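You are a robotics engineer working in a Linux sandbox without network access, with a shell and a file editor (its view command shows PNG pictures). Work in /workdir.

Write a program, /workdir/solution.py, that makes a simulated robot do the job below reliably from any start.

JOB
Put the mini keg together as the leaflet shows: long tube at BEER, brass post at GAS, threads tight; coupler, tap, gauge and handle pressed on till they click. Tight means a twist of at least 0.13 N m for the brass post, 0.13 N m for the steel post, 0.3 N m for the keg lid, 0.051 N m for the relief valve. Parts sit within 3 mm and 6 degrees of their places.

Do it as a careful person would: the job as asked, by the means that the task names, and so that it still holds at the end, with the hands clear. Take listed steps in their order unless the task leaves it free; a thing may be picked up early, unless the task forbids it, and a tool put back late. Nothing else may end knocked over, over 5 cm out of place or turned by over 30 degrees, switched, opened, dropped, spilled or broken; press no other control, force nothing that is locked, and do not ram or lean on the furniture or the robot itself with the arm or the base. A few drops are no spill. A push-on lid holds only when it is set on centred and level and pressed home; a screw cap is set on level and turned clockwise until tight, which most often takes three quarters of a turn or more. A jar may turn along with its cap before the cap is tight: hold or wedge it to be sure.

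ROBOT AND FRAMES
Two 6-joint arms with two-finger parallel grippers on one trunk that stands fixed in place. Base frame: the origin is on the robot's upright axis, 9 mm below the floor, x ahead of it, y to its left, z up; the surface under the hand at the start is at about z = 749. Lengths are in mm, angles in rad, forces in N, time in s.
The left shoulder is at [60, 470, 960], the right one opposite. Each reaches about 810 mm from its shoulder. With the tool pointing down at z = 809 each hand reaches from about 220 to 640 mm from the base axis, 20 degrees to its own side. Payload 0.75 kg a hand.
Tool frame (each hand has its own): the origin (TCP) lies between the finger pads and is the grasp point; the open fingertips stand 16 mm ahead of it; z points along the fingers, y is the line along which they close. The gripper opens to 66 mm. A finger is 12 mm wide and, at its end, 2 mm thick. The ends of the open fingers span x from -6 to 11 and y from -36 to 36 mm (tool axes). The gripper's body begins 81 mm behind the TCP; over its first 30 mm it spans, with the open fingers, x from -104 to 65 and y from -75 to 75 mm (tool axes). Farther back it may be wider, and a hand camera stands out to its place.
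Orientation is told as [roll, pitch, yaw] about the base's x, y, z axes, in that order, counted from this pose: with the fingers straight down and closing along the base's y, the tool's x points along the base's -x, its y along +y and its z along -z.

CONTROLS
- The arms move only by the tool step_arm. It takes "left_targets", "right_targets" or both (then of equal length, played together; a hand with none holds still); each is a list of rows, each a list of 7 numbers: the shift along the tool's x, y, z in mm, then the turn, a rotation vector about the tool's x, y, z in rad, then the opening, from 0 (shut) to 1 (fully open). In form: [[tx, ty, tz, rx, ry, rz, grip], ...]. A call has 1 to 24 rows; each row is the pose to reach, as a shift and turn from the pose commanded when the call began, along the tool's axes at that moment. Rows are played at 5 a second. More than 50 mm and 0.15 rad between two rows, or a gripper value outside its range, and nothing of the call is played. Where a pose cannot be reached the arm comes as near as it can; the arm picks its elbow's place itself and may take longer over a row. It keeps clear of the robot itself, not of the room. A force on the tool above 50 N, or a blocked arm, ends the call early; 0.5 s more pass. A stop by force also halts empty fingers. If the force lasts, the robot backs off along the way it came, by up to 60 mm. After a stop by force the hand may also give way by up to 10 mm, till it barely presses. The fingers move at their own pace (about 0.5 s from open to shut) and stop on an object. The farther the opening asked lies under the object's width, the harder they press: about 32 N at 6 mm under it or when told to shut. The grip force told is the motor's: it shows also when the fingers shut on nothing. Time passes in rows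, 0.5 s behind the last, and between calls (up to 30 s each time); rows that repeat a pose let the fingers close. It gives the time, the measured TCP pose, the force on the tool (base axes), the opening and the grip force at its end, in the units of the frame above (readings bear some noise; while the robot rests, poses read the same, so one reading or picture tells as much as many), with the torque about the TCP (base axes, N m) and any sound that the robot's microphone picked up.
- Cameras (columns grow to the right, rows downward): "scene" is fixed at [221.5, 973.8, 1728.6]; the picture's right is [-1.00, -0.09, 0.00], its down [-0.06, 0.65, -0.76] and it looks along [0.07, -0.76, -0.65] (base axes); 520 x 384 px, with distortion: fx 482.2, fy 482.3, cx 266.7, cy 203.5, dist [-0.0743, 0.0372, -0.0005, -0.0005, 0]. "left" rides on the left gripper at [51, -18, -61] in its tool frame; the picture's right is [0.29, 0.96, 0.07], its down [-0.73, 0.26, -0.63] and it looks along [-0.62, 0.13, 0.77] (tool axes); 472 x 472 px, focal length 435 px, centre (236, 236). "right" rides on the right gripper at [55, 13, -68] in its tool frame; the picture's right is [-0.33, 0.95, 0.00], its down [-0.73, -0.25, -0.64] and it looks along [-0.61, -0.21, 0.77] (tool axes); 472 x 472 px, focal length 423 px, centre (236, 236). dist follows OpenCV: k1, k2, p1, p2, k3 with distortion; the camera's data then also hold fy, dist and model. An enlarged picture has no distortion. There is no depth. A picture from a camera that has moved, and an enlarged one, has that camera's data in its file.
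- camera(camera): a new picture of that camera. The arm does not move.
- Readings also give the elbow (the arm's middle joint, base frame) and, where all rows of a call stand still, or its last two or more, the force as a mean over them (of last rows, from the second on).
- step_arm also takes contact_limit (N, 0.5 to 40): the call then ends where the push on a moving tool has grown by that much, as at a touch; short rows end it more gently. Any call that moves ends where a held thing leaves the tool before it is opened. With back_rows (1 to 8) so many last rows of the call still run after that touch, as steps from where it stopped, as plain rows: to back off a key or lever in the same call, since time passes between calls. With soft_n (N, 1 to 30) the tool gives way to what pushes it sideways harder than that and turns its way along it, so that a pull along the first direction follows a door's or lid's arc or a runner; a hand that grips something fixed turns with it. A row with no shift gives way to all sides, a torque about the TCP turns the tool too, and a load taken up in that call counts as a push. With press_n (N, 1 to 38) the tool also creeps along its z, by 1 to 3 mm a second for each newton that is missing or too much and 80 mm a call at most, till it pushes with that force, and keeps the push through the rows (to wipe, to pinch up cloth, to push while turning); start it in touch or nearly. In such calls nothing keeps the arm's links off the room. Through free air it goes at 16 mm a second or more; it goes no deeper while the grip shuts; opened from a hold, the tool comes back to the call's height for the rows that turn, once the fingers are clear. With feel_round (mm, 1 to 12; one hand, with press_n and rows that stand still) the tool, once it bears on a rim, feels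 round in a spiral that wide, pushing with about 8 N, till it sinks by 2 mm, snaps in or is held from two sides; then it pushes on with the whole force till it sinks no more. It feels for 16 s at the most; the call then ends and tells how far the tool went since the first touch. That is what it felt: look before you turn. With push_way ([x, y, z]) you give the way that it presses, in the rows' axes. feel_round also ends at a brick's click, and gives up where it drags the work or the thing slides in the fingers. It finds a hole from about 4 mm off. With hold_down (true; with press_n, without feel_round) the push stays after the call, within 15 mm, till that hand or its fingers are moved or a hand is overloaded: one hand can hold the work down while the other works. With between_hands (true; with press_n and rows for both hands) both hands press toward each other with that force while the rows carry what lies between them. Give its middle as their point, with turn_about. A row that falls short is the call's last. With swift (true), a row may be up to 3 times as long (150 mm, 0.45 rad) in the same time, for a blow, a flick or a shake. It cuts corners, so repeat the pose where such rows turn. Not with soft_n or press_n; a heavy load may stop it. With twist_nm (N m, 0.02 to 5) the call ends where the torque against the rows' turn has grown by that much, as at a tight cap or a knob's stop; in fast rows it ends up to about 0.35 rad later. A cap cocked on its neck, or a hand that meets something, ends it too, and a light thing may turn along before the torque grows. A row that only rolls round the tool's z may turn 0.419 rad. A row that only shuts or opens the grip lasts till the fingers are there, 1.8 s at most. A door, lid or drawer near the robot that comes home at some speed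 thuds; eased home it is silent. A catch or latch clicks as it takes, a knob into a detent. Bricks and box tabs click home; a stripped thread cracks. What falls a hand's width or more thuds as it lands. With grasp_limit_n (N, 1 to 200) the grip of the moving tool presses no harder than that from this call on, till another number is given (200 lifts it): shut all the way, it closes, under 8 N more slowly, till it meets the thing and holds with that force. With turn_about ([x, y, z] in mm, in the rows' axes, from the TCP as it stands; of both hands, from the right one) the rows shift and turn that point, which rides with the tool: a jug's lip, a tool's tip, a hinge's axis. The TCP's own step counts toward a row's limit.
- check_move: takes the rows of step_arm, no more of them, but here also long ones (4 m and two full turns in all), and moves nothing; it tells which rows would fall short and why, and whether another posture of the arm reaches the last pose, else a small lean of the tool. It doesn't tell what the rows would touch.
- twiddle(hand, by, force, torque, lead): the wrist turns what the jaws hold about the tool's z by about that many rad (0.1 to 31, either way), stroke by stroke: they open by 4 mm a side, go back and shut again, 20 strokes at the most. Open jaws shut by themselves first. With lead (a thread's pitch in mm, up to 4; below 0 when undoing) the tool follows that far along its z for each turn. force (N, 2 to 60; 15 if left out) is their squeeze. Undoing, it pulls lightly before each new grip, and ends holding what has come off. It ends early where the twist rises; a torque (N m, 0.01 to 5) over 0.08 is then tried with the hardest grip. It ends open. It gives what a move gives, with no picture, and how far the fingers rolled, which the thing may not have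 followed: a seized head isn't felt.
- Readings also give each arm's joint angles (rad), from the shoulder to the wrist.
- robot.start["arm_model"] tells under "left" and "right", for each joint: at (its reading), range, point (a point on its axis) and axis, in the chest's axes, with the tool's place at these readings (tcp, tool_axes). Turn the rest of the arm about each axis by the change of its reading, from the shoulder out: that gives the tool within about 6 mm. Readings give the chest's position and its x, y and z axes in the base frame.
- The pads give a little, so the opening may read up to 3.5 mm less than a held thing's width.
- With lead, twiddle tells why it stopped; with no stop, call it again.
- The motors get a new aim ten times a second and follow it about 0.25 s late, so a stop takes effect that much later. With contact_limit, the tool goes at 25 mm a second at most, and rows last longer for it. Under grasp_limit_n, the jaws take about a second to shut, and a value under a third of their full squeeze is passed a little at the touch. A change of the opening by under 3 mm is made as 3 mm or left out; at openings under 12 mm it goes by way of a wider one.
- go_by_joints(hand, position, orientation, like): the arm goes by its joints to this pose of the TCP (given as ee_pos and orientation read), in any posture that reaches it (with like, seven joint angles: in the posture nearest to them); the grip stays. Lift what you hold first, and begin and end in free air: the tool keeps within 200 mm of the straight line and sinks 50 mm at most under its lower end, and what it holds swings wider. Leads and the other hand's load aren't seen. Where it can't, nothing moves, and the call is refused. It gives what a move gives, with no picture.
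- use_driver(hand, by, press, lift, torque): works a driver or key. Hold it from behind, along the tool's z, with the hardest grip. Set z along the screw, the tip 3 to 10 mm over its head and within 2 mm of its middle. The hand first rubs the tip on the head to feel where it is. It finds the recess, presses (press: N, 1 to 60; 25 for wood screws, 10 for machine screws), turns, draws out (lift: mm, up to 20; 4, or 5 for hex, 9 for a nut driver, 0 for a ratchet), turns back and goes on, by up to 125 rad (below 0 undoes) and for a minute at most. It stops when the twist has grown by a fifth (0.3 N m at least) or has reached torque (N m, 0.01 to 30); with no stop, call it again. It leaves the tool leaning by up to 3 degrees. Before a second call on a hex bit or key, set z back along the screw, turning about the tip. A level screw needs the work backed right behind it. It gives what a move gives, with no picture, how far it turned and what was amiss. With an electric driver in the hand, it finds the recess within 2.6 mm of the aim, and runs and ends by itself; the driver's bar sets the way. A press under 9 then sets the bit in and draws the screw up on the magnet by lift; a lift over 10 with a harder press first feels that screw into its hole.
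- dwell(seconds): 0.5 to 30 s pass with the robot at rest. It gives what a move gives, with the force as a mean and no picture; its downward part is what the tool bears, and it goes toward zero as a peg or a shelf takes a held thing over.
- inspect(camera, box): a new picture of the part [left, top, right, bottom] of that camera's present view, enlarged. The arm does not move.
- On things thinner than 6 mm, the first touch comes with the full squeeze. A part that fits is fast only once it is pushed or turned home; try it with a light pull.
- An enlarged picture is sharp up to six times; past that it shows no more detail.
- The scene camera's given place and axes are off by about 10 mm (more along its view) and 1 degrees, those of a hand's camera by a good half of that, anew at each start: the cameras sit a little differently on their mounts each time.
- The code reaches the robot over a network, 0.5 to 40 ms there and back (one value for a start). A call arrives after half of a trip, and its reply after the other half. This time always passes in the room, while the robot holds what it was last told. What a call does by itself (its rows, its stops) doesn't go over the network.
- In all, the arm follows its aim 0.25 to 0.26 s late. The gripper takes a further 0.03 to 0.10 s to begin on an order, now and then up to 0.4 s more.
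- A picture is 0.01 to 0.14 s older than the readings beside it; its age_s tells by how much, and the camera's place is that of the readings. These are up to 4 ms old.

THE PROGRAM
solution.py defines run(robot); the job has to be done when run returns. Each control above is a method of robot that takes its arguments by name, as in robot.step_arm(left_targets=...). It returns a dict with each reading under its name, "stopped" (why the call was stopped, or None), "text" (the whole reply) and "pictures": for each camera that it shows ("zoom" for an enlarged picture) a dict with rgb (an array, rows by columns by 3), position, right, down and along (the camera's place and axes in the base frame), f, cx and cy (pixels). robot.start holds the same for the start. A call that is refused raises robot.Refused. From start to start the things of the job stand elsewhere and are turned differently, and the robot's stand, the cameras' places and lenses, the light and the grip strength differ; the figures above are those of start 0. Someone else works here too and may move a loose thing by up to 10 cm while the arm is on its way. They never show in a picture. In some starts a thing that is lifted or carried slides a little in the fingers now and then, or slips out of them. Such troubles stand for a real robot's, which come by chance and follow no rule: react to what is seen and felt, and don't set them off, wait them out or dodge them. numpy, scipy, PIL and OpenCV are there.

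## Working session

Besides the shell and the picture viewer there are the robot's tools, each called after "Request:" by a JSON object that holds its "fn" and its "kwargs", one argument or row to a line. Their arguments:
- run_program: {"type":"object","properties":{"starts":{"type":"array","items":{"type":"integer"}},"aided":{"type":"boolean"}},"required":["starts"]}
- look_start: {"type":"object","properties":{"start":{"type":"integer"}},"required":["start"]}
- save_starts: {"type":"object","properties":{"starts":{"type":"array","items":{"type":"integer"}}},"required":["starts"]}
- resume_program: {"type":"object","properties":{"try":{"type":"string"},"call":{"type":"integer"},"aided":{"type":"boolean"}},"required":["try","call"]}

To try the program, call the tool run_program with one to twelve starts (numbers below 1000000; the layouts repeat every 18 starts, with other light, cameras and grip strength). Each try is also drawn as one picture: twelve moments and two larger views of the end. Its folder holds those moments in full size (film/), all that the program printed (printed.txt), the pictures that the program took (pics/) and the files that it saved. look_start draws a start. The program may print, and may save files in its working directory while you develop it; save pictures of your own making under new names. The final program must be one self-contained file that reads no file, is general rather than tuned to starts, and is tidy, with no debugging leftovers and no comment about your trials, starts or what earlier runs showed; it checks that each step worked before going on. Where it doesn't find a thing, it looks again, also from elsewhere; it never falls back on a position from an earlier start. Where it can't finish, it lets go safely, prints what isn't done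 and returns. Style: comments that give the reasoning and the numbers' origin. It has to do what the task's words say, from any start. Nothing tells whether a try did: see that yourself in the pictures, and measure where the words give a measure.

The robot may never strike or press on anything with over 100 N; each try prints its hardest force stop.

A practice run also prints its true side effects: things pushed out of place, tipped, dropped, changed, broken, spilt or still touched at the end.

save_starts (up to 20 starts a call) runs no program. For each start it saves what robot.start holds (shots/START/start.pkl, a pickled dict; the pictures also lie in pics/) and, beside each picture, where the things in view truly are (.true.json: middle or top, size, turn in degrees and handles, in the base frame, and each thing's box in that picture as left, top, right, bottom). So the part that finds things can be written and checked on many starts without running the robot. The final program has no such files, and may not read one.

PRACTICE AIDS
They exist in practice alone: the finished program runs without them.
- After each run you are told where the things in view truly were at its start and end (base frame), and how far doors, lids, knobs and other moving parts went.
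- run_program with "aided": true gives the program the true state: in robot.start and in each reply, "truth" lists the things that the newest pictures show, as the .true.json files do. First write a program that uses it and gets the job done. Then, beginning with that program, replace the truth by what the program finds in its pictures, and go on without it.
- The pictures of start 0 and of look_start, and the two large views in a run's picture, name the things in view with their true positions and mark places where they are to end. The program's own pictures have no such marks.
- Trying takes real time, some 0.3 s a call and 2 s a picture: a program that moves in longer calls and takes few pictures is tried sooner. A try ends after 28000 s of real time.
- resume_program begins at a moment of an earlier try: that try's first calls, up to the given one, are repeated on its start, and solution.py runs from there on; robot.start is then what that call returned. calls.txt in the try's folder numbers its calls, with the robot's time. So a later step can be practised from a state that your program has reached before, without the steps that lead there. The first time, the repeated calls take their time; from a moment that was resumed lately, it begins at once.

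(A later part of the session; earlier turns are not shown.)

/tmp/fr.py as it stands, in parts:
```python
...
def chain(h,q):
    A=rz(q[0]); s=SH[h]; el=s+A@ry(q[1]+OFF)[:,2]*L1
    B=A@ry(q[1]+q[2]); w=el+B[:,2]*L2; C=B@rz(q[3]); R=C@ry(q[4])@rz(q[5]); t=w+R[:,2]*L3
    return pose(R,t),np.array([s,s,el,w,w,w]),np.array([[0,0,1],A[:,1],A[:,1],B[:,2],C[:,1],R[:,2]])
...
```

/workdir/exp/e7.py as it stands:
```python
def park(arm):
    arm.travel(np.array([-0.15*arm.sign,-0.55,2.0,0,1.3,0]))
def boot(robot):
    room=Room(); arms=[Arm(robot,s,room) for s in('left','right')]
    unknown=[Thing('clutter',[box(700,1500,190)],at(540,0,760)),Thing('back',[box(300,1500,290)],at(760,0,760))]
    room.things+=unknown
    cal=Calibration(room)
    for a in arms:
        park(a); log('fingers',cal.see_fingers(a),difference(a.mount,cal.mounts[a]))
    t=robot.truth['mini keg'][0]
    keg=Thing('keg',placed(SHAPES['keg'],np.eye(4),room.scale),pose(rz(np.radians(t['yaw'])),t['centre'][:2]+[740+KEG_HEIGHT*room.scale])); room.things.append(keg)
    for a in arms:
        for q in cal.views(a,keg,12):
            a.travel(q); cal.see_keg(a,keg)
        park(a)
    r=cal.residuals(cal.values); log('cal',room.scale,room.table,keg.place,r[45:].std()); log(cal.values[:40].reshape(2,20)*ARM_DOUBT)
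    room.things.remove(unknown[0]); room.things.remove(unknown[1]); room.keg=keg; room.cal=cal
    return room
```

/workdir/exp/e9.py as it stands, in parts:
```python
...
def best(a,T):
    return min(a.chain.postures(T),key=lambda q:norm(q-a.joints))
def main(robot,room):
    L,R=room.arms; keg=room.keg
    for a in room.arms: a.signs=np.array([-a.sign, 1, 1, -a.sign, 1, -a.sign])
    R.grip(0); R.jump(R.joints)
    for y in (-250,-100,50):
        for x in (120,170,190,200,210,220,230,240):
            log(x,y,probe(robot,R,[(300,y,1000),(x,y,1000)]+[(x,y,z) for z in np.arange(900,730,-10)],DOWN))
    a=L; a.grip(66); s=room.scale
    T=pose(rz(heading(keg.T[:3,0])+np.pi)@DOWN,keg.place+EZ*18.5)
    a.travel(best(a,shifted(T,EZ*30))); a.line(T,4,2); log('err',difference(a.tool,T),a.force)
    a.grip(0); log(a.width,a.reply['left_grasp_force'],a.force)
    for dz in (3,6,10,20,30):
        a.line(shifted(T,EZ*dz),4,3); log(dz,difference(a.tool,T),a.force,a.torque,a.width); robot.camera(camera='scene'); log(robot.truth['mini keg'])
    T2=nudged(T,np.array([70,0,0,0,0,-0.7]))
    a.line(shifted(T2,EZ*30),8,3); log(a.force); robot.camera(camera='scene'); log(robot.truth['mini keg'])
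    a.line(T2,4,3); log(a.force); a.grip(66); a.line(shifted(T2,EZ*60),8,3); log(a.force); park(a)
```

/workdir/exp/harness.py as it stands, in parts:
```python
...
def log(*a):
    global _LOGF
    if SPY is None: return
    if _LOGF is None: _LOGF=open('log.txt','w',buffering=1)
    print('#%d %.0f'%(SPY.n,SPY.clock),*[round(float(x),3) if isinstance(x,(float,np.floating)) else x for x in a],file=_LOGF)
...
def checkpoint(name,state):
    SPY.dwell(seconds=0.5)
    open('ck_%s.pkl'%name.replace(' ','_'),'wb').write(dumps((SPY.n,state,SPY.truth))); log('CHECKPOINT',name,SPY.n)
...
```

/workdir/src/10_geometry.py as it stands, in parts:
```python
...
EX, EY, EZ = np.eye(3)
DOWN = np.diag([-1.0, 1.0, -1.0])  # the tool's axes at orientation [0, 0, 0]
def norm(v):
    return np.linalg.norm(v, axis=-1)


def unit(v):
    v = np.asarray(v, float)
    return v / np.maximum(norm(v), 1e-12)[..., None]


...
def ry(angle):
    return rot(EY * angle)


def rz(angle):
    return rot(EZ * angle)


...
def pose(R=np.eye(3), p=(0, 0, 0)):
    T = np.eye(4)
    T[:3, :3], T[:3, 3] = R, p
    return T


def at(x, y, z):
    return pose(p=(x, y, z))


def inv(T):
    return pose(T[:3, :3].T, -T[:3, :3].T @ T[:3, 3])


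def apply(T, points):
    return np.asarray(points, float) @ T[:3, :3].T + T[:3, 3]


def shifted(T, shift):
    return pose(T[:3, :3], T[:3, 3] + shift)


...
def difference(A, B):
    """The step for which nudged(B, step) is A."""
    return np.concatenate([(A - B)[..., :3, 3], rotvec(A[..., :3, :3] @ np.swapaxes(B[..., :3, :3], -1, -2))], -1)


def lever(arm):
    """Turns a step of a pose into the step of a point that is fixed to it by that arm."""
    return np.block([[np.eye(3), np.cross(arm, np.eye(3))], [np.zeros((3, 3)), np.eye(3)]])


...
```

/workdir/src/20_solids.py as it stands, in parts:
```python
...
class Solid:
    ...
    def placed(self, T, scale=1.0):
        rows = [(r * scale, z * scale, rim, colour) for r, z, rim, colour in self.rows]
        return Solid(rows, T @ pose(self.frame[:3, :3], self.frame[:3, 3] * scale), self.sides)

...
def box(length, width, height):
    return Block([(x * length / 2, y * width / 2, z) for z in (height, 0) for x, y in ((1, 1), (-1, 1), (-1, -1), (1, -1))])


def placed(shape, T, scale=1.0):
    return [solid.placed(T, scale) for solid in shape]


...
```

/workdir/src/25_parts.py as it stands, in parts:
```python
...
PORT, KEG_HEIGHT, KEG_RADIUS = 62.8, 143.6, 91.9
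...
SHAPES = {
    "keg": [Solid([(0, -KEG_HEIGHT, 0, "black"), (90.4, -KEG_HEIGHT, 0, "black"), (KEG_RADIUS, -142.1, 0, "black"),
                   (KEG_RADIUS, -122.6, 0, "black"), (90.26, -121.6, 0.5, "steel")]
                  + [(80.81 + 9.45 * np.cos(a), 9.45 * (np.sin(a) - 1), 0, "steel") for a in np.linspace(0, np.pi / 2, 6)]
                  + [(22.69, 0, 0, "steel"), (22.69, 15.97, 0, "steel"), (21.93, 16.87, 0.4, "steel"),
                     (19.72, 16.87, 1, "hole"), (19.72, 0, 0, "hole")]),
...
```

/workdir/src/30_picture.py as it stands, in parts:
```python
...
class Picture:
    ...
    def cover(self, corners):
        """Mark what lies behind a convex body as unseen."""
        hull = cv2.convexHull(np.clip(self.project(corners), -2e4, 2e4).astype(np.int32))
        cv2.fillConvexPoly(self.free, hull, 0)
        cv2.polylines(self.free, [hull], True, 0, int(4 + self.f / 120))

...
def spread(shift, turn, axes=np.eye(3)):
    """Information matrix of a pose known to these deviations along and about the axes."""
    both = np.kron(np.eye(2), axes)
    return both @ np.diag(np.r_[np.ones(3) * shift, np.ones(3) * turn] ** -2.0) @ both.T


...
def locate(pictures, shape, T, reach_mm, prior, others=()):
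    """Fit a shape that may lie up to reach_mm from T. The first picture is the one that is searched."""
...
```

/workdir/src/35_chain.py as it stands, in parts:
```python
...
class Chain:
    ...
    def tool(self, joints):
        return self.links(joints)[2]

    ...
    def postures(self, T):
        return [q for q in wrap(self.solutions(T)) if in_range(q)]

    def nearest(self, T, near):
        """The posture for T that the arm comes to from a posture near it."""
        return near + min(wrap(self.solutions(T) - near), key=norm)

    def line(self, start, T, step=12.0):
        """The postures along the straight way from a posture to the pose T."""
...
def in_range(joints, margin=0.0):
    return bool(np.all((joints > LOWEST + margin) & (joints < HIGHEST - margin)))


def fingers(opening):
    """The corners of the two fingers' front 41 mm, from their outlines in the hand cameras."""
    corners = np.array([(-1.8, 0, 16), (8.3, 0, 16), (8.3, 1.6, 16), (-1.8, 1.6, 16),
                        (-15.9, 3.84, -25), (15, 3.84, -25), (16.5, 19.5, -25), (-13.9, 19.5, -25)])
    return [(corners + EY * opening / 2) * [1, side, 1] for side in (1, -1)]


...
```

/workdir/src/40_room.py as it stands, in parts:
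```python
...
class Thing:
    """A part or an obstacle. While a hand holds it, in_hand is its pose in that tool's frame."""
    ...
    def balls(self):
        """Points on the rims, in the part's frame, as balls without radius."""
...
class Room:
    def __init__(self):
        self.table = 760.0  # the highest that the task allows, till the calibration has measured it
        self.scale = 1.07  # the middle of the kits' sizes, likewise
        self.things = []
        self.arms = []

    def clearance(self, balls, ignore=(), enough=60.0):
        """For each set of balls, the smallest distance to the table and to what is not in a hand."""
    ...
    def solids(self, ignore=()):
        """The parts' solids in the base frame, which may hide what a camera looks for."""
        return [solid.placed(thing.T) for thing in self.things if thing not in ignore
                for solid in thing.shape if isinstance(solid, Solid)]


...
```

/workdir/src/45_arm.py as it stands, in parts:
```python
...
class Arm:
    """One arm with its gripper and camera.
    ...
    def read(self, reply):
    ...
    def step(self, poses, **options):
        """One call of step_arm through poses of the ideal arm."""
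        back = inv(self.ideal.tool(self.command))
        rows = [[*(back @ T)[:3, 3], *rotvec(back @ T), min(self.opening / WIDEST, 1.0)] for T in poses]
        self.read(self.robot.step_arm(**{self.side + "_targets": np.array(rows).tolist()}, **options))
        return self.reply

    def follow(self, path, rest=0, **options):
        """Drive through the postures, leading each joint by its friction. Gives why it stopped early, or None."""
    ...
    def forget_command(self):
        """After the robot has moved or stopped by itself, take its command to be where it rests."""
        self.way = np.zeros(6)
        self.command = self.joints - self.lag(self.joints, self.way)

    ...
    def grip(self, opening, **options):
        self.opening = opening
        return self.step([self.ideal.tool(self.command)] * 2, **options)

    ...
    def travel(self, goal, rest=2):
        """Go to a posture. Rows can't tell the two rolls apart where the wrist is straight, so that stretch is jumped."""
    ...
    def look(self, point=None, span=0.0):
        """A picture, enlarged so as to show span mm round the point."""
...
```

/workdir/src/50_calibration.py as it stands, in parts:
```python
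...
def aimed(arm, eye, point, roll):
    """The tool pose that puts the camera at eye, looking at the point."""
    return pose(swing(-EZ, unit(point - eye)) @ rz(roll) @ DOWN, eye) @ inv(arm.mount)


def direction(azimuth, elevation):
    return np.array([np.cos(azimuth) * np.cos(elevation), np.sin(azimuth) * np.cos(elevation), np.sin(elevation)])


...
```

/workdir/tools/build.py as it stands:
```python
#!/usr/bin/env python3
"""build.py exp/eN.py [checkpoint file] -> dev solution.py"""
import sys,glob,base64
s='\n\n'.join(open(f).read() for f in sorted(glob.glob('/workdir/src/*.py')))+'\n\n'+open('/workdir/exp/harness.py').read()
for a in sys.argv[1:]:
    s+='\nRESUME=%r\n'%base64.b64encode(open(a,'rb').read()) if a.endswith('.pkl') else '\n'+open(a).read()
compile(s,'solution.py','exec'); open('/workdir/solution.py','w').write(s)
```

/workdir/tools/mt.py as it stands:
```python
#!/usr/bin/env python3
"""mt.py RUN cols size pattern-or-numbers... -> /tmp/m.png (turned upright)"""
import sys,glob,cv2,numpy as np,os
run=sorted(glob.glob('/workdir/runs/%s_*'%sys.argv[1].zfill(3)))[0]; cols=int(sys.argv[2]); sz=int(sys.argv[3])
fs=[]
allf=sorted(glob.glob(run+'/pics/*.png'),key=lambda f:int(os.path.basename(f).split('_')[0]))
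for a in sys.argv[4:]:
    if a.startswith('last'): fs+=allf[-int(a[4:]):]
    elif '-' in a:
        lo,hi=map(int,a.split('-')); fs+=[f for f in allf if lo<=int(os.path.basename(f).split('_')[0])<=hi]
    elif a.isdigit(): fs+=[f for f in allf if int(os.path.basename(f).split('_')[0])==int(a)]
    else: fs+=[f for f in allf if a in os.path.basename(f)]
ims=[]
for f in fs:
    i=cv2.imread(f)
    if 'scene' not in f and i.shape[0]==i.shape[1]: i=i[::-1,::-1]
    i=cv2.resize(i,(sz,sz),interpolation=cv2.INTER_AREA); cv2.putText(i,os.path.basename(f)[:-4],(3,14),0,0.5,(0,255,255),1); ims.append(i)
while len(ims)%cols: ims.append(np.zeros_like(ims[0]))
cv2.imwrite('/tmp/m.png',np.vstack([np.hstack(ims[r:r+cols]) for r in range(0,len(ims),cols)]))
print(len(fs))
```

```bash
cd /workdir && cut -c1-190 runs/014_start7/log.txt | sed "s/the arm would meet the robot's body/BODY/; s/right hand would fall short: //; s/'size.*'tilt'/ tilt/"
```

```text
#80 158 120 -250 13, 14, 15, 16, 17, 18, 19 (row 8: BODY; short by 4.0 mm and 0.0 rad; no clear posture reaches the last pose from here)
#81 158 170 -250 13, 14, 15, 16, 17, 18, 19 (row 8: BODY; short by 4.0 mm and 0.0 rad; no clear posture reaches the last pose from here)
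#82 158 190 -250 , 14, 15, 16, 17, 18, 19 (row 11: BODY; short by 11.0 mm and 0.0 rad; no clear posture reaches the last pose from here)
#83 158 200 -250 rt by 5.0 mm and 0.0 rad; no clear posture reaches the last pose from here; it does with the tool turned by [0.0, 0.524, 0.0] rad about the base axes)
#84 158 210 -250 by 8.0 mm and 0.0 rad; no clear posture reaches the last pose from here; it does with the tool turned by [-0.367, 0.367, 0.0] rad about the base axes)
#85 158 220 -250 rt by 6.0 mm and 0.0 rad; no clear posture reaches the last pose from here; it does with the tool turned by [0.0, 0.262, 0.0] rad about the base axes)
#86 158 230 -250 by 6.0 mm and 0.0 rad; no clear posture reaches the last pose from here; it does with the tool turned by [-0.192, 0.192, 0.0] rad about the base axes)
#87 158 240 -250 by 5.0 mm and 0.0 rad; no clear posture reaches the last pose from here; it does with the tool turned by [-0.192, 0.192, 0.0] rad about the base axes)
#88 158 120 -100 13, 14, 15, 16, 17, 18, 19 (row 8: BODY; short by 4.0 mm and 0.0 rad; no clear posture reaches the last pose from here)
#89 158 170 -100 13, 14, 15, 16, 17, 18, 19 (row 8: BODY; short by 4.0 mm and 0.0 rad; no clear posture reaches the last pose from here)
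#90 158 190 -100 , 14, 15, 16, 17, 18, 19 (row 11: BODY; short by 11.0 mm and 0.0 rad; no clear posture reaches the last pose from here)
#91 158 200 -100 rt by 5.0 mm and 0.0 rad; no clear posture reaches the last pose from here; it does with the tool turned by [0.0, 0.524, 0.0] rad about the base axes)
#92 158 210 -100 by 6.0 mm and 0.0 rad; no clear posture reaches the last pose from here; it does with the tool turned by [-0.367, 0.367, 0.0] rad about the base axes)
#93 158 220 -100 rt by 6.0 mm and 0.0 rad; no clear posture reaches the last pose from here; it does with the tool turned by [0.0, 0.262, 0.0] rad about the base axes)
#94 158 230 -100 by 6.0 mm and 0.0 rad; no clear posture reaches the last pose from here; it does with the tool turned by [-0.192, 0.192, 0.0] rad about the base axes)
#95 158 240 -100 by 5.0 mm and 0.0 rad; no clear posture reaches the last pose from here; it does with the tool turned by [-0.192, 0.192, 0.0] rad about the base axes)
#96 158 120 50 10, 11, 12, 13, 14, 15, 16, 17, 18, 19 (row 1: the arm is stretched; short by 18.0 mm and 0.017 rad; no clear posture reaches the last pose from here)
#97 158 170 50 10, 11, 12, 13, 14, 15, 16, 17, 18, 19 (row 1: the arm is stretched; short by 18.0 mm and 0.017 rad; no clear posture reaches the last pose from here)
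#98 158 190 50  1, 11, 12, 13, 14, 15, 16, 17, 18, 19 (row 1: the arm is stretched; short by 18.0 mm and 0.017 rad; no clear posture reaches the last pose from here)
#99 158 200 50 hort: row 1, 2, 14, 15, 16, 17, 18, 19 (row 1: the arm is stretched; short by 18.0 mm and 0.017 rad; no clear posture reaches the last pose from here)
#100 158 210 50  18.0 mm and 0.017 rad; no clear posture reaches the last pose from here; it does with the tool turned by [0.367, 0.367, 0.0] rad about the base axes)
#101 158 220 50 by 18.0 mm and 0.017 rad; no clear posture reaches the last pose from here; it does with the tool turned by [0.0, 0.262, 0.0] rad about the base axes)
#102 158 230 50  18.0 mm and 0.017 rad; no clear posture reaches the last pose from here; it does with the tool turned by [0.192, 0.192, 0.0] rad about the base axes)
#103 158 240 50  18.0 mm and 0.017 rad; no clear posture reaches the last pose from here; it does with the tool turned by [0.192, 0.192, 0.0] rad about the base axes)
#106 167 err [ 1.125 -1.502  1.01   0.001 -0.001  0.001] [ 0.5 -2.8  2.3]
#107 168 51.0 33.3 [-0.5 -1.5 11.3]
#108 169 3 [ 0.708 -0.104 -0.589  0.001 -0.     0.001] [  7.  -10.2  -4.1] [-0.06 -0.02 -0.01] 51.0
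#109 169 [{'name': 'mini keg', 'centre': [319.0, 37.0, 825.0],  tilt: 0, 'foot_top_z': [735.0, 914.0]}]
#110 171 6 [-0.916  1.576 -0.27   0.01   0.009  0.007] [ -0.4   2.4 -14.5] [-0.62 -0.15  0.1 ] 51.0
#111 171 [{'name': 'mini keg', 'centre': [317.0, 39.0, 825.0],  tilt: 0, 'foot_top_z': [735.0, 915.0]}]
#112 173 10 [-1.541  3.672  0.834  0.022  0.012 -0.004] [ -2.    3.8 -17.9] [-0.18 -0.07  0.04] 51.0
#113 173 [{'name': 'mini keg', 'centre': [317.0, 42.0, 826.0],  tilt: 1, 'foot_top_z': [735.0, 917.0]}]
#114 175 20 [-1.006  1.467 11.529  0.022  0.012  0.005] [ -1.3   4.1 -18.8] [-0.11 -0.15 -0.04] 51.0
#115 175 [{'name': 'mini keg', 'centre': [317.0, 40.0, 837.0],  tilt: 1, 'foot_top_z': [746.0, 928.0]}]
#116 177 30 [-1.594  0.754 16.436  0.022  0.017 -0.008] [  0.1  -0.1 -17.2] [0.05 0.   0.  ] 51.0
#117 177 [{'name': 'mini keg', 'centre': [316.0, 39.0, 842.0],  tilt: 1, 'foot_top_z': [750.0, 933.0]}]
#118 180 [ -8.    9.3 -17.2]
#119 180 [{'name': 'mini keg', 'centre': [387.0, 39.0, 839.0],  tilt: 1, 'foot_top_z': [748.0, 931.0]}]
#120 182 [ 5.  -6.9 -5.3]
#122 186 [-6.6  8.4 -3.7]
```

```bash
cd /workdir
python3 - <<'EOF'
p='/workdir/src/40_room.py'; s=open(p).read()
s=s.replace("        self.things = []\n","        self.things = [Thing(\"stand\", [box(400, 1600, 140)], at(-20, 0, 700))]  # the robot's own, as check_move shows it\n")
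open(p,'w').write(s)
EOF
cat > exp/e10.py <<'EOF'
def patch(room):
    for a in room.arms: a.signs=np.array([-a.sign, 1, 1, -a.sign, 1, -a.sign])
    if room.things[0].name!='stand': room.things.insert(0,Room().things[0])
def grasp_pose(h,tilt,spin,flip,pinch):
    R=rz(spin)@ry(-tilt)@DOWN@rz(np.pi*flip); return pose(R,EZ*h-R@[3.2,0,pinch])
def choose(a,Ts,ignore,opening,load=None,up=40,need=3):
    C=[]
    for i,T in enumerate(Ts):
        for q in a.chain.postures(T):
            P=np.vstack([q,a.chain.line(q,shifted(T,EZ*up),40)])
            if in_range(P,0.05) and np.all(P[:,4]*np.sign(q[4])>0.4):
                c=a.clearance(P,ignore,opening,load).min()
                if c>need: C.append((norm(q-a.joints)*0.1+1/(q[2]-.2)+0.5/abs(q[4]),i,q))
    c,i,q=min(C,key=lambda c:c[0]); log('choose',len(C),q); return i,q
def settle(a,T,tol=0.4,point=np.zeros(3),tries=8,zw=0.3):
    for i in range(tries):
        e=apply(a.tool,point)-apply(T,point); log('   settle',e)
        if norm(e*[1,1,zw])<tol: break
        a.line(T,4,2)
def add(room,name,T):
    t=Thing(name,placed(SHAPES[name],np.eye(4),room.scale),T); room.things.append(t); return t
def refine(a,t,span,point,prior,reach=8):
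    p=a.look(point,span); f=locate([p],t.shape,t.T,reach,prior,a.room.solids([t])); log('refine',t.name,f.score,f.count,difference(f.T,t.T)); t.T=f.T; return f
def in_hand(a,t,span,point):
    R=a.tool[:3,:3]; L=lever(apply(a.tool,[3.2,0,10])-t.place)
    refine(a,t,span,point,L.T@spread([2,.4,2],[.01,.05,.01],R)@L); t.in_hand=inv(a.tool)@t.T
def tr(robot,*names):
    robot.camera(camera='scene')
    for n in names: log('TRUTH',n,[(t['centre'],t['yaw'],t['tilt'],t['foot_top_z']) for t in robot.truth.get(n,[])])
def pick_standing(a,t,h,tilt,flips,pinch,opening,lift):
    room=a.room
    Gs=[grasp_pose(h,tilt,sp,fl,pinch) for sp in np.arange(0,6.28,0.2) for fl in flips]
    i,q=choose(a,[t.T@G for G in Gs],[t],opening,up=lift); G=Gs[i]
    a.opening=opening; a.travel(a.chain.nearest(t.T@G@at(0,0,-45),q))
    refine(a,t,80,apply(t.T,EZ*h),spread([5,5,.3],[.01,.01,.001]))
    a.line(t.T@G@at(0,0,-10),8,2); settle(a,t.T@G@at(0,0,-10),1.5,zw=1); a.line(t.T@G,4,2); settle(a,t.T@G,0.8,zw=1)
    a.grip(0); log('grip',a.width,a.reply['left_grasp_force'],a.force)
    t.in_hand=inv(a.tool)@t.T; t.in_hand[1,3]=0; a.held=t
    a.line(shifted(a.tool,EZ*lift),8,2)
def observer(o,point,az=None):
    C=[]
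    for az in np.arange(0,6.28,.2):
        for el in (0.35,0.5):
            for roll in np.arange(0,6.28,.4):
                eye=point+260*direction(az,el)
                for q in o.chain.postures(aimed(o,eye,point,roll)):
                    if abs(q[4])>.45 and in_range(q,.1): C.append((q,eye))
    w=[a for a in o.room.arms if a is not o][0]; B=w.balls(w.joints)[0]; B=B[B[:,3]>0]
    Q=np.array([c[0] for c in C]); cl=o.clearance(Q); best=None
    for (q,eye),c in zip(C,cl):
        v=(cdist(np.linspace(point,eye,20),B[:,:3])-B[:,3]).min()
        cost=norm(q-o.joints)*.2-min(v,50)/10+3*abs(unit(eye-point)@unit(w.tool[:3,0]*[1,1,0]+1e-3*w.tool[:3,2]))
        if c>45 and (best is None or cost<best[0]): best=(cost,q)
    o.travel(best[1])
def cross(o,t,keg,point,span=70):
    p=o.look(point,span); pk=o.look(point,200); room=o.room; w=[a for a in room.arms if a is not o][0]
    for P in (p,pk):
        for f in fingers(w.width): P.cover(apply(w.tool,f))
    fk=locate([p,pk],keg.shape,keg.T,5,spread(1,.002),room.solids([keg])); ft=locate([p],t.shape,t.T,6,spread(2,.02),room.solids([t]))
    d=(ft.T[:3,3]-t.place)-(apply(fk.T@inv(keg.T),point)-point); log('cross',fk.score,ft.score,'true-believed',d,'ray',unit(point-p.eye),'rot',difference(ft.T,t.T)[3:],'in keg',apply(inv(fk.T),ft.T[:3,3])/room.scale); return d
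EOF
cat > exp/e11.py <<'EOF'
def main(robot,room):
    patch(room); a,o=room.arms; keg=room.keg; s=room.scale; o.grip(66)
    t=add(room,'short tube',at(327,325,room.table)); h=(44.89-11)*s
    pick_standing(a,t,h,1.0,[0],9,24,60)
    in_hand(a,t,70,apply(t.T,EZ*20))
    mouth=apply(keg.T,np.array([-PORT,0,11.18])*s)
    Ts=[pose(rz(sp),mouth-EZ*22)@inv(t.in_hand) for sp in np.arange(0,6.28,.2)]
    i,q=choose(a,Ts,[],8,up=50,need=0)
    a.travel(a.chain.nearest(shifted(Ts[i],EZ*40),q))
    in_hand(a,t,70,apply(t.T,EZ*20))
    T=pose(rz(i*.2),mouth+EZ*4)@inv(t.in_hand); a.line(T,4,2); settle(a,T,0.4,t.in_hand[:3,3])
    observer(o,mouth); d=cross(o,t,keg,mouth); a.look(mouth,60)
    room.t=t; room.mouth=mouth; room.d=d
    checkpoint('hover',room)
    for dz in range(6):
        T=shifted(T,-4*EZ); r=a.follow(a.chain.line(a.joints,T,1.5),2); log(r,t.place-mouth,a.force); cross(o,t,keg,mouth)
    a.held=None; t.in_hand=None; a.grip(20); o.look(mouth,70); a.line(a.tool@at(0,0,-40),8,2); o.look(mouth,70); tr(robot,'short gas tube','mini keg')
    checkpoint('tube',room)
EOF
tools/build.py exp/e7.py exp/e10.py exp/e11.py runs/012_start7/ck_cal.pkl
```

```text
(no output)
```

Request:
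{"fn": "resume_program", "kwargs": {
  "try": "012_start7",
  "call": 77,
  "aided": true
}}

```text
start 7: the program ran to its end; ended at 201 s after 43 calls; force stops 0; side effects: none; picture: runs/015_start7/film.png
truly, at the start (base frame, mm): mini keg middle [319.0, 37.0, 825.0], turned -175.0 degrees; short gas tube middle [326.0, 323.0, 760.0], turned 88.0 degrees; poppet middle [557.0, 260.0, 775.0], turned 30.0 degrees; long dip tube middle [535.0, 376.0, 819.0], turned -54.0 degrees; poppet middle [568.0, 203.0, 775.0], turned -33.0 degrees; lid seal middle [486.0, -172.0, 757.0], turned -75.0 degrees; brass post middle [372.0, 235.0, 753.0], turned -105.0 degrees; gas coupler middle [567.0, 59.0, 749.0], turned 172.0 degrees; steel post middle [432.0, 257.0, 747.0], turned -74.0 degrees; beer tap middle [317.0, -358.0, 746.0], turned 79.0 degrees; keg lid middle [316.0, 408.0, 748.0], turned -104.0 degrees; relief valve middle [324.0, 239.0, 745.0], turned -104.0 degrees; pressure gauge middle [415.0, -196.0, 745.0], turned -71.0 degrees; tap handle middle [413.0, -127.0, 746.0], turned 151.0 degrees; tube rack middle [552.0, 287.0, 751.0], turned -79.0 degrees; drying board middle [505.0, -244.0, 746.0], turned -75.0 degrees
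truly, at the end (base frame, mm): mini keg middle [319.0, 37.0, 825.0], turned -175.0 degrees; short gas tube middle [389.0, 43.0, 885.0], turned 38.0 degrees; poppet middle [557.0, 260.0, 775.0], turned 30.0 degrees; long dip tube middle [535.0, 376.0, 819.0], turned -54.0 degrees; poppet middle [568.0, 203.0, 775.0], turned -33.0 degrees; lid seal middle [486.0, -172.0, 757.0], turned -75.0 degrees; brass post middle [372.0, 235.0, 753.0], turned -105.0 degrees; gas coupler middle [567.0, 59.0, 749.0], turned 172.0 degrees; steel post middle [432.0, 257.0, 747.0], turned -74.0 degrees; beer tap middle [317.0, -358.0, 746.0], turned 79.0 degrees; keg lid middle [316.0, 408.0, 748.0], turned -104.0 degrees; relief valve middle [324.0, 239.0, 745.0], turned -104.0 degrees; pressure gauge middle [415.0, -196.0, 745.0], turned -71.0 degrees; tap handle middle [413.0, -127.0, 746.0], turned 151.0 degrees; tube rack middle [552.0, 287.0, 751.0], turned -79.0 degrees; drying board middle [505.0, -244.0, 746.0], turned -75.0 degrees
calls 120 clock 200.5 cpu 4 wall 38
```

```bash
cd /workdir && cut -c1-200 runs/015_start7/log.txt; tools/mt.py 15 4 300 zoom
```

```text
#78 157 choose 25 [-0.082  0.561  2.756  0.751 -1.13   0.166]
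#82 163 refine short tube 0.786 150.899 [-0.526 -0.081  0.346 -0.003 -0.004  0.   ]
#83 165    settle [-0.156  0.563  0.335]
#84 166    settle [ 0.301 -0.615 -0.184]
#85 167 grip 11.2 32.9 [-0.9  0.9  3.2]
#87 170 refine short tube 0.745 73.669 [ 0.092 -0.994  0.633 -0.036 -0.014 -0.   ]
#87 170 choose 20 [-0.634  0.47   1.65   1.959 -0.931 -1.253]
#89 174 refine short tube 0.709 73.653 [-0.097  0.121  0.047  0.005  0.002  0.   ]
#90 176    settle [-0.331  0.161  0.874]
#91 177    settle [-0.245  0.195  0.773]
#94 182 cross 0.771 0.854 true-believed [0.393 0.905 0.231] ray [ 0.872 -0.121 -0.474] rot [ 0.034 -0.006  0.   ] in keg [-63.008  -0.964  15.642]
#96 183 CHECKPOINT hover 96
#97 185 None [-0.39   0.374 -0.026] [0.5 0.2 1.3]
#99 185 cross 0.741 0.905 true-believed [ 0.058  1.056 -0.582] ray [ 0.872 -0.121 -0.474] rot [ 0.033 -0.005  0.   ] in keg [-62.616  -1.295  10.638]
#100 187 None [ 0.591 -0.207 -3.623] [-4.6  1.1  1. ]
#102 187 cross 0.758 0.929 true-believed [ 0.117  0.8   -0.245] ray [ 0.872 -0.121 -0.474] rot [ 0.032 -0.005 -0.   ] in keg [-63.48   -0.474   7.732]
#103 189 None [-0.203 -0.479 -7.143] [ 0.6 -0.7  2. ]
#105 189 cross 0.74 0.882 true-believed [ 0.179  0.939 -0.252] ray [ 0.872 -0.121 -0.474] rot [ 0.029 -0.005  0.   ] in keg [-62.824  -0.415   4.587]
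#106 191 None [ -0.126  -0.332 -12.357] [ 0.2 -1.2  2.2]
#108 191 cross 0.751 0.798 true-believed [ 0.307  0.632 -0.25 ] ray [ 0.872 -0.121 -0.474] rot [ 0.019 -0.003  0.   ] in keg [-63.003  -0.259  -0.06 ]
#109 193 None [ -0.265  -0.494 -15.354] [ 0.8 -0.4  1.8]
#111 193 cross 0.75 0.871 true-believed [ 0.082  0.948 -0.226] ray [ 0.872 -0.121 -0.474] rot [ 0.028 -0.006  0.   ] in keg [-62.696  -0.427  -2.71 ]
#112 196 None [ -0.272  -0.027 -21.562] [-1.1  0.   1.5]
#114 196 cross 0.74 0.683 true-believed [ 0.14  -0.167 -0.188] ray [ 0.872 -0.121 -0.474] rot [ 0.008  0.    -0.   ] in keg [-62.703   0.149  -8.212]
#119 199 TRUTH short gas tube [([389.0, 43.0, 885.0], 38.0, 0, [860.0, 910.0])]
#119 199 TRUTH mini keg [([319.0, 37.0, 825.0], -175.0, 0, [735.0, 914.0])]
#120 200 CHECKPOINT tube 120
20
```

View /tmp/m.png

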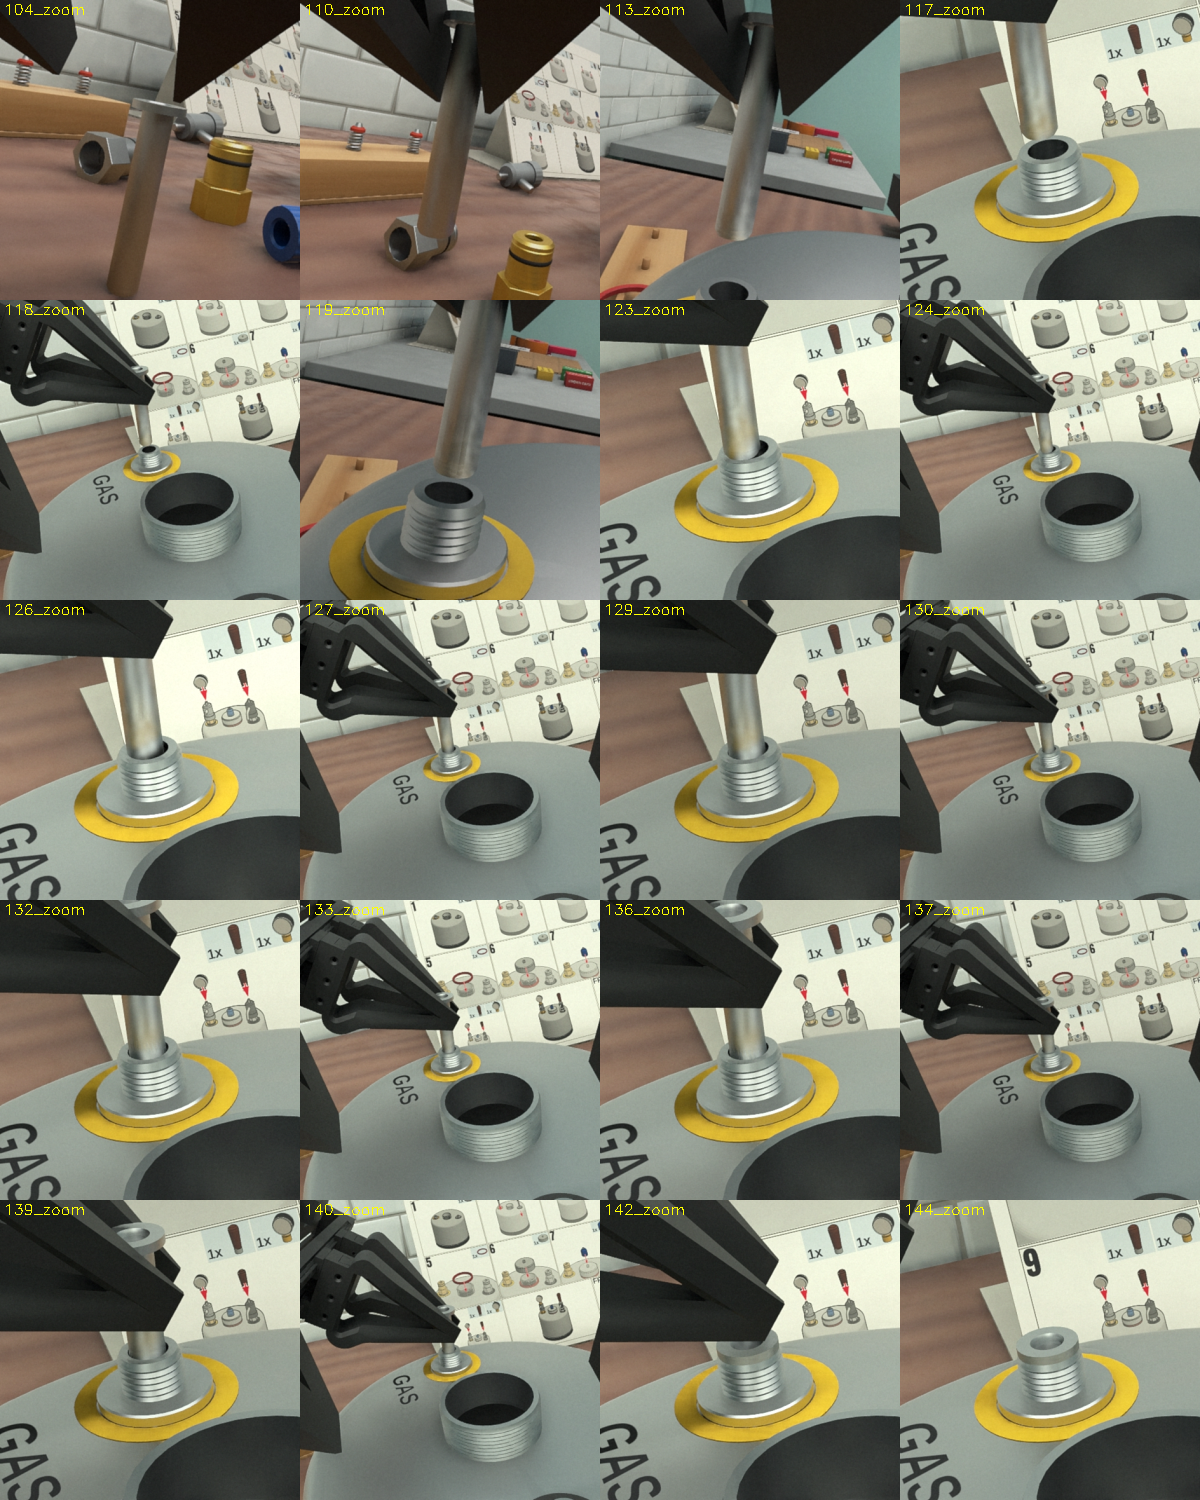

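```bash
cd /workdir && cat >> exp/e10.py <<'EOF'
def hover(a,t,mouth,depth,span=60,gap=4,opening=8):
    Ts=[pose(rz(sp),mouth-EZ*depth)@inv(t.in_hand) for sp in np.arange(0,6.28,.2)]
    i,q=choose(a,Ts,[],opening,up=depth+25,need=-1)
    a.travel(a.chain.nearest(shifted(Ts[i],EZ*(depth+18)),q))
    in_hand(a,t,span,apply(t.T,EZ*10))
    T=pose(rz(i*.2),mouth+EZ*gap)@inv(t.in_hand); a.line(T,4,2); settle(a,T,0.4,t.in_hand[:3,3]); return T
def special(a,name,**k):
    t0=a.tool; c0=a.reply['clock']
    r=a.step([a.ideal.tool(a.command)]*k.pop('n'),**k) if name=='step' else getattr(a.robot,name)(hand=a.side,**k)
    a.read(r); a.forget_command(); log(name,k,'moved',difference(a.tool,t0),'F',a.force,a.torque,'w',a.width,'dt',r['clock']-c0); return r
EOF
cat > exp/e12.py <<'EOF'
def main(robot,room):
    a,o=room.arms; keg=room.keg; s=room.scale
    room.things.append(Thing('rack',[box(201*s,57*s,28.7*s)],pose(rz(np.radians(-79)),[553,289,room.table])))
    room.things.append(Thing('long',placed(SHAPES['long tube'],np.eye(4),s),at(536,378,room.table+4)))
    t=add(room,'poppet',at(558,262,room.table+23*s))
    pick_standing(a,t,18*s,0.5,[0],11,26,40)
    in_hand(a,t,50,apply(t.T,EZ*10))
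    mouth=apply(keg.T,np.array([-PORT,0,13.1])*s)
    T=hover(a,t,mouth,5); cross(o,t,keg,mouth); a.look(mouth,60)
    for dz in range(3):
        T=shifted(T,-3.5*EZ); r=a.follow(a.chain.line(a.joints,T,1.5),2); log(r,t.place-mouth,a.force); o.look(mouth,60)
    a.held=None; t.in_hand=None; a.grip(22); o.look(mouth,70); a.line(a.tool@at(0,0,-40),8,2); o.look(mouth,70); tr(robot,'poppet','mini keg')
    checkpoint('poppet',room)
    t=add(room,'brass post',pose(rz(np.radians(-105)),[373,237,room.table]))
    pick_standing(a,t,23*s,0.0,[0],11,36,40)
    in_hand(a,t,60,apply(t.T,EZ*15))
    mouth=apply(keg.T,np.array([-PORT,0,33])*s)
    T=hover(a,t,mouth,25,opening=20); cross(o,t,keg,mouth); a.look(mouth,60)
    for dz in range(4):
        T=shifted(T,-6.5*EZ); r=a.follow(a.chain.line(a.joints,T,1.5),2); log(r,t.place-mouth,a.force); o.look(mouth-10*EZ,70)
    room.t=t; room.mouth=mouth
    checkpoint('post',room)
    special(a,'step',n=10,press_n=4); o.look(mouth-10*EZ,70); tr(robot,'brass post')
    for k in range(3):
        special(a,'twiddle',by=4,force=15,torque=0.2,lead=1.5); o.look(mouth-10*EZ,70); tr(robot,'brass post')
EOF
tools/build.py exp/e7.py exp/e10.py exp/e12.py runs/015_start7/ck_tube.pkl; tail -3 runs/015_start7/calls.txt | cut -c1-200
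```

```text
118 199.4 s inspect
119 199.5 s camera
120 200.5 s dwell
```

Request:
{"fn": "resume_program", "kwargs": {
  "try": "015_start7",
  "call": 120,
  "aided": true
}}

```text
start 7: the program ran to its end; ended at 354 s after 81 calls; force stops 0; side effects: the hand isn't clear of keg poppet0; picture: runs/016_start7/film.png
truly, at the start (base frame, mm): mini keg middle [319.0, 37.0, 825.0], turned -175.0 degrees; short gas tube middle [326.0, 323.0, 760.0], turned 88.0 degrees; poppet middle [557.0, 260.0, 775.0], turned 30.0 degrees; long dip tube middle [535.0, 376.0, 819.0], turned -54.0 degrees; poppet middle [568.0, 203.0, 775.0], turned -33.0 degrees; lid seal middle [486.0, -172.0, 757.0], turned -75.0 degrees; brass post middle [372.0, 235.0, 753.0], turned -105.0 degrees; gas coupler middle [567.0, 59.0, 749.0], turned 172.0 degrees; steel post middle [432.0, 257.0, 747.0], turned -74.0 degrees; beer tap middle [317.0, -358.0, 746.0], turned 79.0 degrees; keg lid middle [316.0, 408.0, 748.0], turned -104.0 degrees; relief valve middle [324.0, 239.0, 745.0], turned -104.0 degrees; pressure gauge middle [415.0, -196.0, 745.0], turned -71.0 degrees; tap handle middle [413.0, -127.0, 746.0], turned 151.0 degrees; tube rack middle [552.0, 287.0, 751.0], turned -79.0 degrees; drying board middle [505.0, -244.0, 746.0], turned -75.0 degrees
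truly, at the end (base frame, mm): mini keg middle [320.0, 41.0, 825.0], turned -173.0 degrees; poppet middle [389.0, 49.0, 918.0], turned -18.0 degrees; long dip tube middle [536.0, 375.0, 819.0], turned -53.0 degrees; poppet middle [570.0, 203.0, 775.0], turned -32.0 degrees; lid seal middle [486.0, -172.0, 757.0], turned -75.0 degrees; brass post middle [390.0, 49.0, 920.0], turned -158.0 degrees; steel post middle [432.0, 257.0, 747.0], turned -74.0 degrees; beer tap middle [317.0, -358.0, 746.0], turned 79.0 degrees; relief valve middle [324.0, 239.0, 745.0], turned -104.0 degrees; pressure gauge middle [415.0, -196.0, 745.0], turned -71.0 degrees; tap handle middle [413.0, -127.0, 746.0], turned 151.0 degrees; tube rack middle [554.0, 286.0, 751.0], turned -79.0 degrees; drying board middle [505.0, -244.0, 746.0], turned -75.0 degrees; mini keg leaflet middle [714.0, -179.0, 859.0], turned -89.0 degrees
calls 201 clock 354.0 cpu 3 wall 135
```

```bash
cd /workdir && cut -c1-260 runs/016_start7/log.txt | grep -v settle; tools/mt.py 16 6 250 zoom
```

```text
#120 200 choose 32 [-0.225  0.834  1.264  2.573 -1.067 -1.358]
#122 205 refine poppet 0.717 103.886 [-1.015  1.175 -0.14  -0.009  0.002  0.   ]
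#126 211 grip 10.5 33.1 [ 4.5 -0.4 -0.4]
#128 213 refine poppet 0.628 75.397 [ 0.347 -1.195  0.347 -0.012 -0.    -0.   ]
#128 213 choose 19 [-0.772  0.487  1.368  2.688 -1.06  -1.925]
#130 216 refine poppet 0.735 46.009 [ 0.088 -0.116 -0.126  0.004 -0.001  0.   ]
#141 227 cross 0.693 0.657 true-believed [ 0.288  1.818 -0.986] ray [ 0.875 -0.122 -0.468] rot [ 0.004 -0.002 -0.   ] in keg [-62.308  -1.085  15.989]
#143 229 None [0.655 0.078 0.738] [ 1.7 -0.5  2.6]
#145 230 None [ 0.274 -0.345 -2.259] [ 1.5 -1.8  2.6]
#147 232 None [-0.295 -0.68  -5.954] [ 1.9 -1.2  1.5]
#153 235 TRUTH poppet [([389.0, 44.0, 918.0], 26.0, 0, [904.0, 932.0]), ([570.0, 203.0, 775.0], -32.0, 0, [761.0, 789.0])]
#153 235 TRUTH mini keg [([319.0, 37.0, 825.0], -175.0, 0, [735.0, 914.0])]
#154 236 CHECKPOINT poppet 154
#154 236 choose 24 [-0.644  0.49   1.935  0.01   0.711 -1.779]
#158 244 refine brass post 0.722 202.343 [-0.642  1.664 -0.238  0.004 -0.002  0.   ]
#164 253 grip 19.0 33.2 [-0.1  0.1  0.5]
#166 255 refine brass post 0.737 191.805 [-0.121  0.471  0.792 -0.003 -0.001  0.003]
#166 255 choose 26 [-0.917  0.693  0.909  0.009  1.534 -2.401]
#168 261 refine brass post 0.753 200.254 [-0.058 -0.069  0.071 -0.001  0.002  0.008]
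#179 272 cross 0.641 0.74 true-believed [ 2.775 -1.265 -0.623] ray [ 0.909 -0.126 -0.397] rot [ 0.002  0.009 -0.002] in keg [-64.652   0.891  35.864]
#181 274 None [-0.017 -0.764 -1.163] [ 6.3 -8.3  0.7]
#183 277 None [  0.521   0.522 -12.167] [ 6.7 -9.5  1.6]
#185 278 None [  0.57    0.527 -16.064] [ 7.1 -8.4  1.9]
#187 280 None [  0.351   0.057 -22.256] [ 6.7 -8.1  1.2]
#189 281 CHECKPOINT post 189
#190 284 step {'press_n': 4} moved [ 0.19  -0.084 -3.026 -0.014 -0.012  0.   ] F [ 4.6 -6.4  5.9] [0.13 0.08 0.03] w 19.0 dt 3.7
#192 284 TRUTH brass post [([390.0, 42.0, 926.0], -85.0, 1, [908.0, 944.0])]
#193 292   >> twiddle None {'fingers rolled': 3.997, 'strokes': 2}
#193 292 twiddle {'by': 4, 'force': 15, 'torque': 0.2, 'lead': 1.5} moved [-3.701 -0.916 -4.295 -0.026  0.033  2.288] F [ 3.4 -5.6 -0.1] [-0.08 -0.09  0.  ] w 31.3 dt 8.4
#195 292 TRUTH brass post [([390.0, 46.0, 920.0], 52.0, 0, [903.0, 938.0])]
#196 320   >> twiddle the arm has no room for the strokes {'fingers rolled': 1.501, 'strokes': 4}
#196 320 twiddle {'by': 4, 'force': 15, 'torque': 0.2, 'lead': 1.5} moved [-0.018  2.897  8.391  0.022 -0.009 -1.047] F [2.1 0.3 0.8] [-0.12  0.1   0.05] w 19.4 dt 27.9
#198 320 TRUTH brass post [([391.0, 46.0, 920.0], -35.0, 0, [903.0, 938.0])]
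#199 354   >> twiddle the grip shut on nothing {'fingers rolled': 2.112, 'strokes': 2}
#199 354 twiddle {'by': 4, 'force': 15, 'torque': 0.2, 'lead': 1.5} moved [ 3.99   2.016  6.29  -0.014  0.002  1.068] F [ 0.4 -0.8  0. ] [-0.06 -0.06 -0.02] w 0.0 dt 33.9
#201 354 TRUTH brass post [([390.0, 49.0, 920.0], -158.0, 0, [902.0, 937.0])]
25
```

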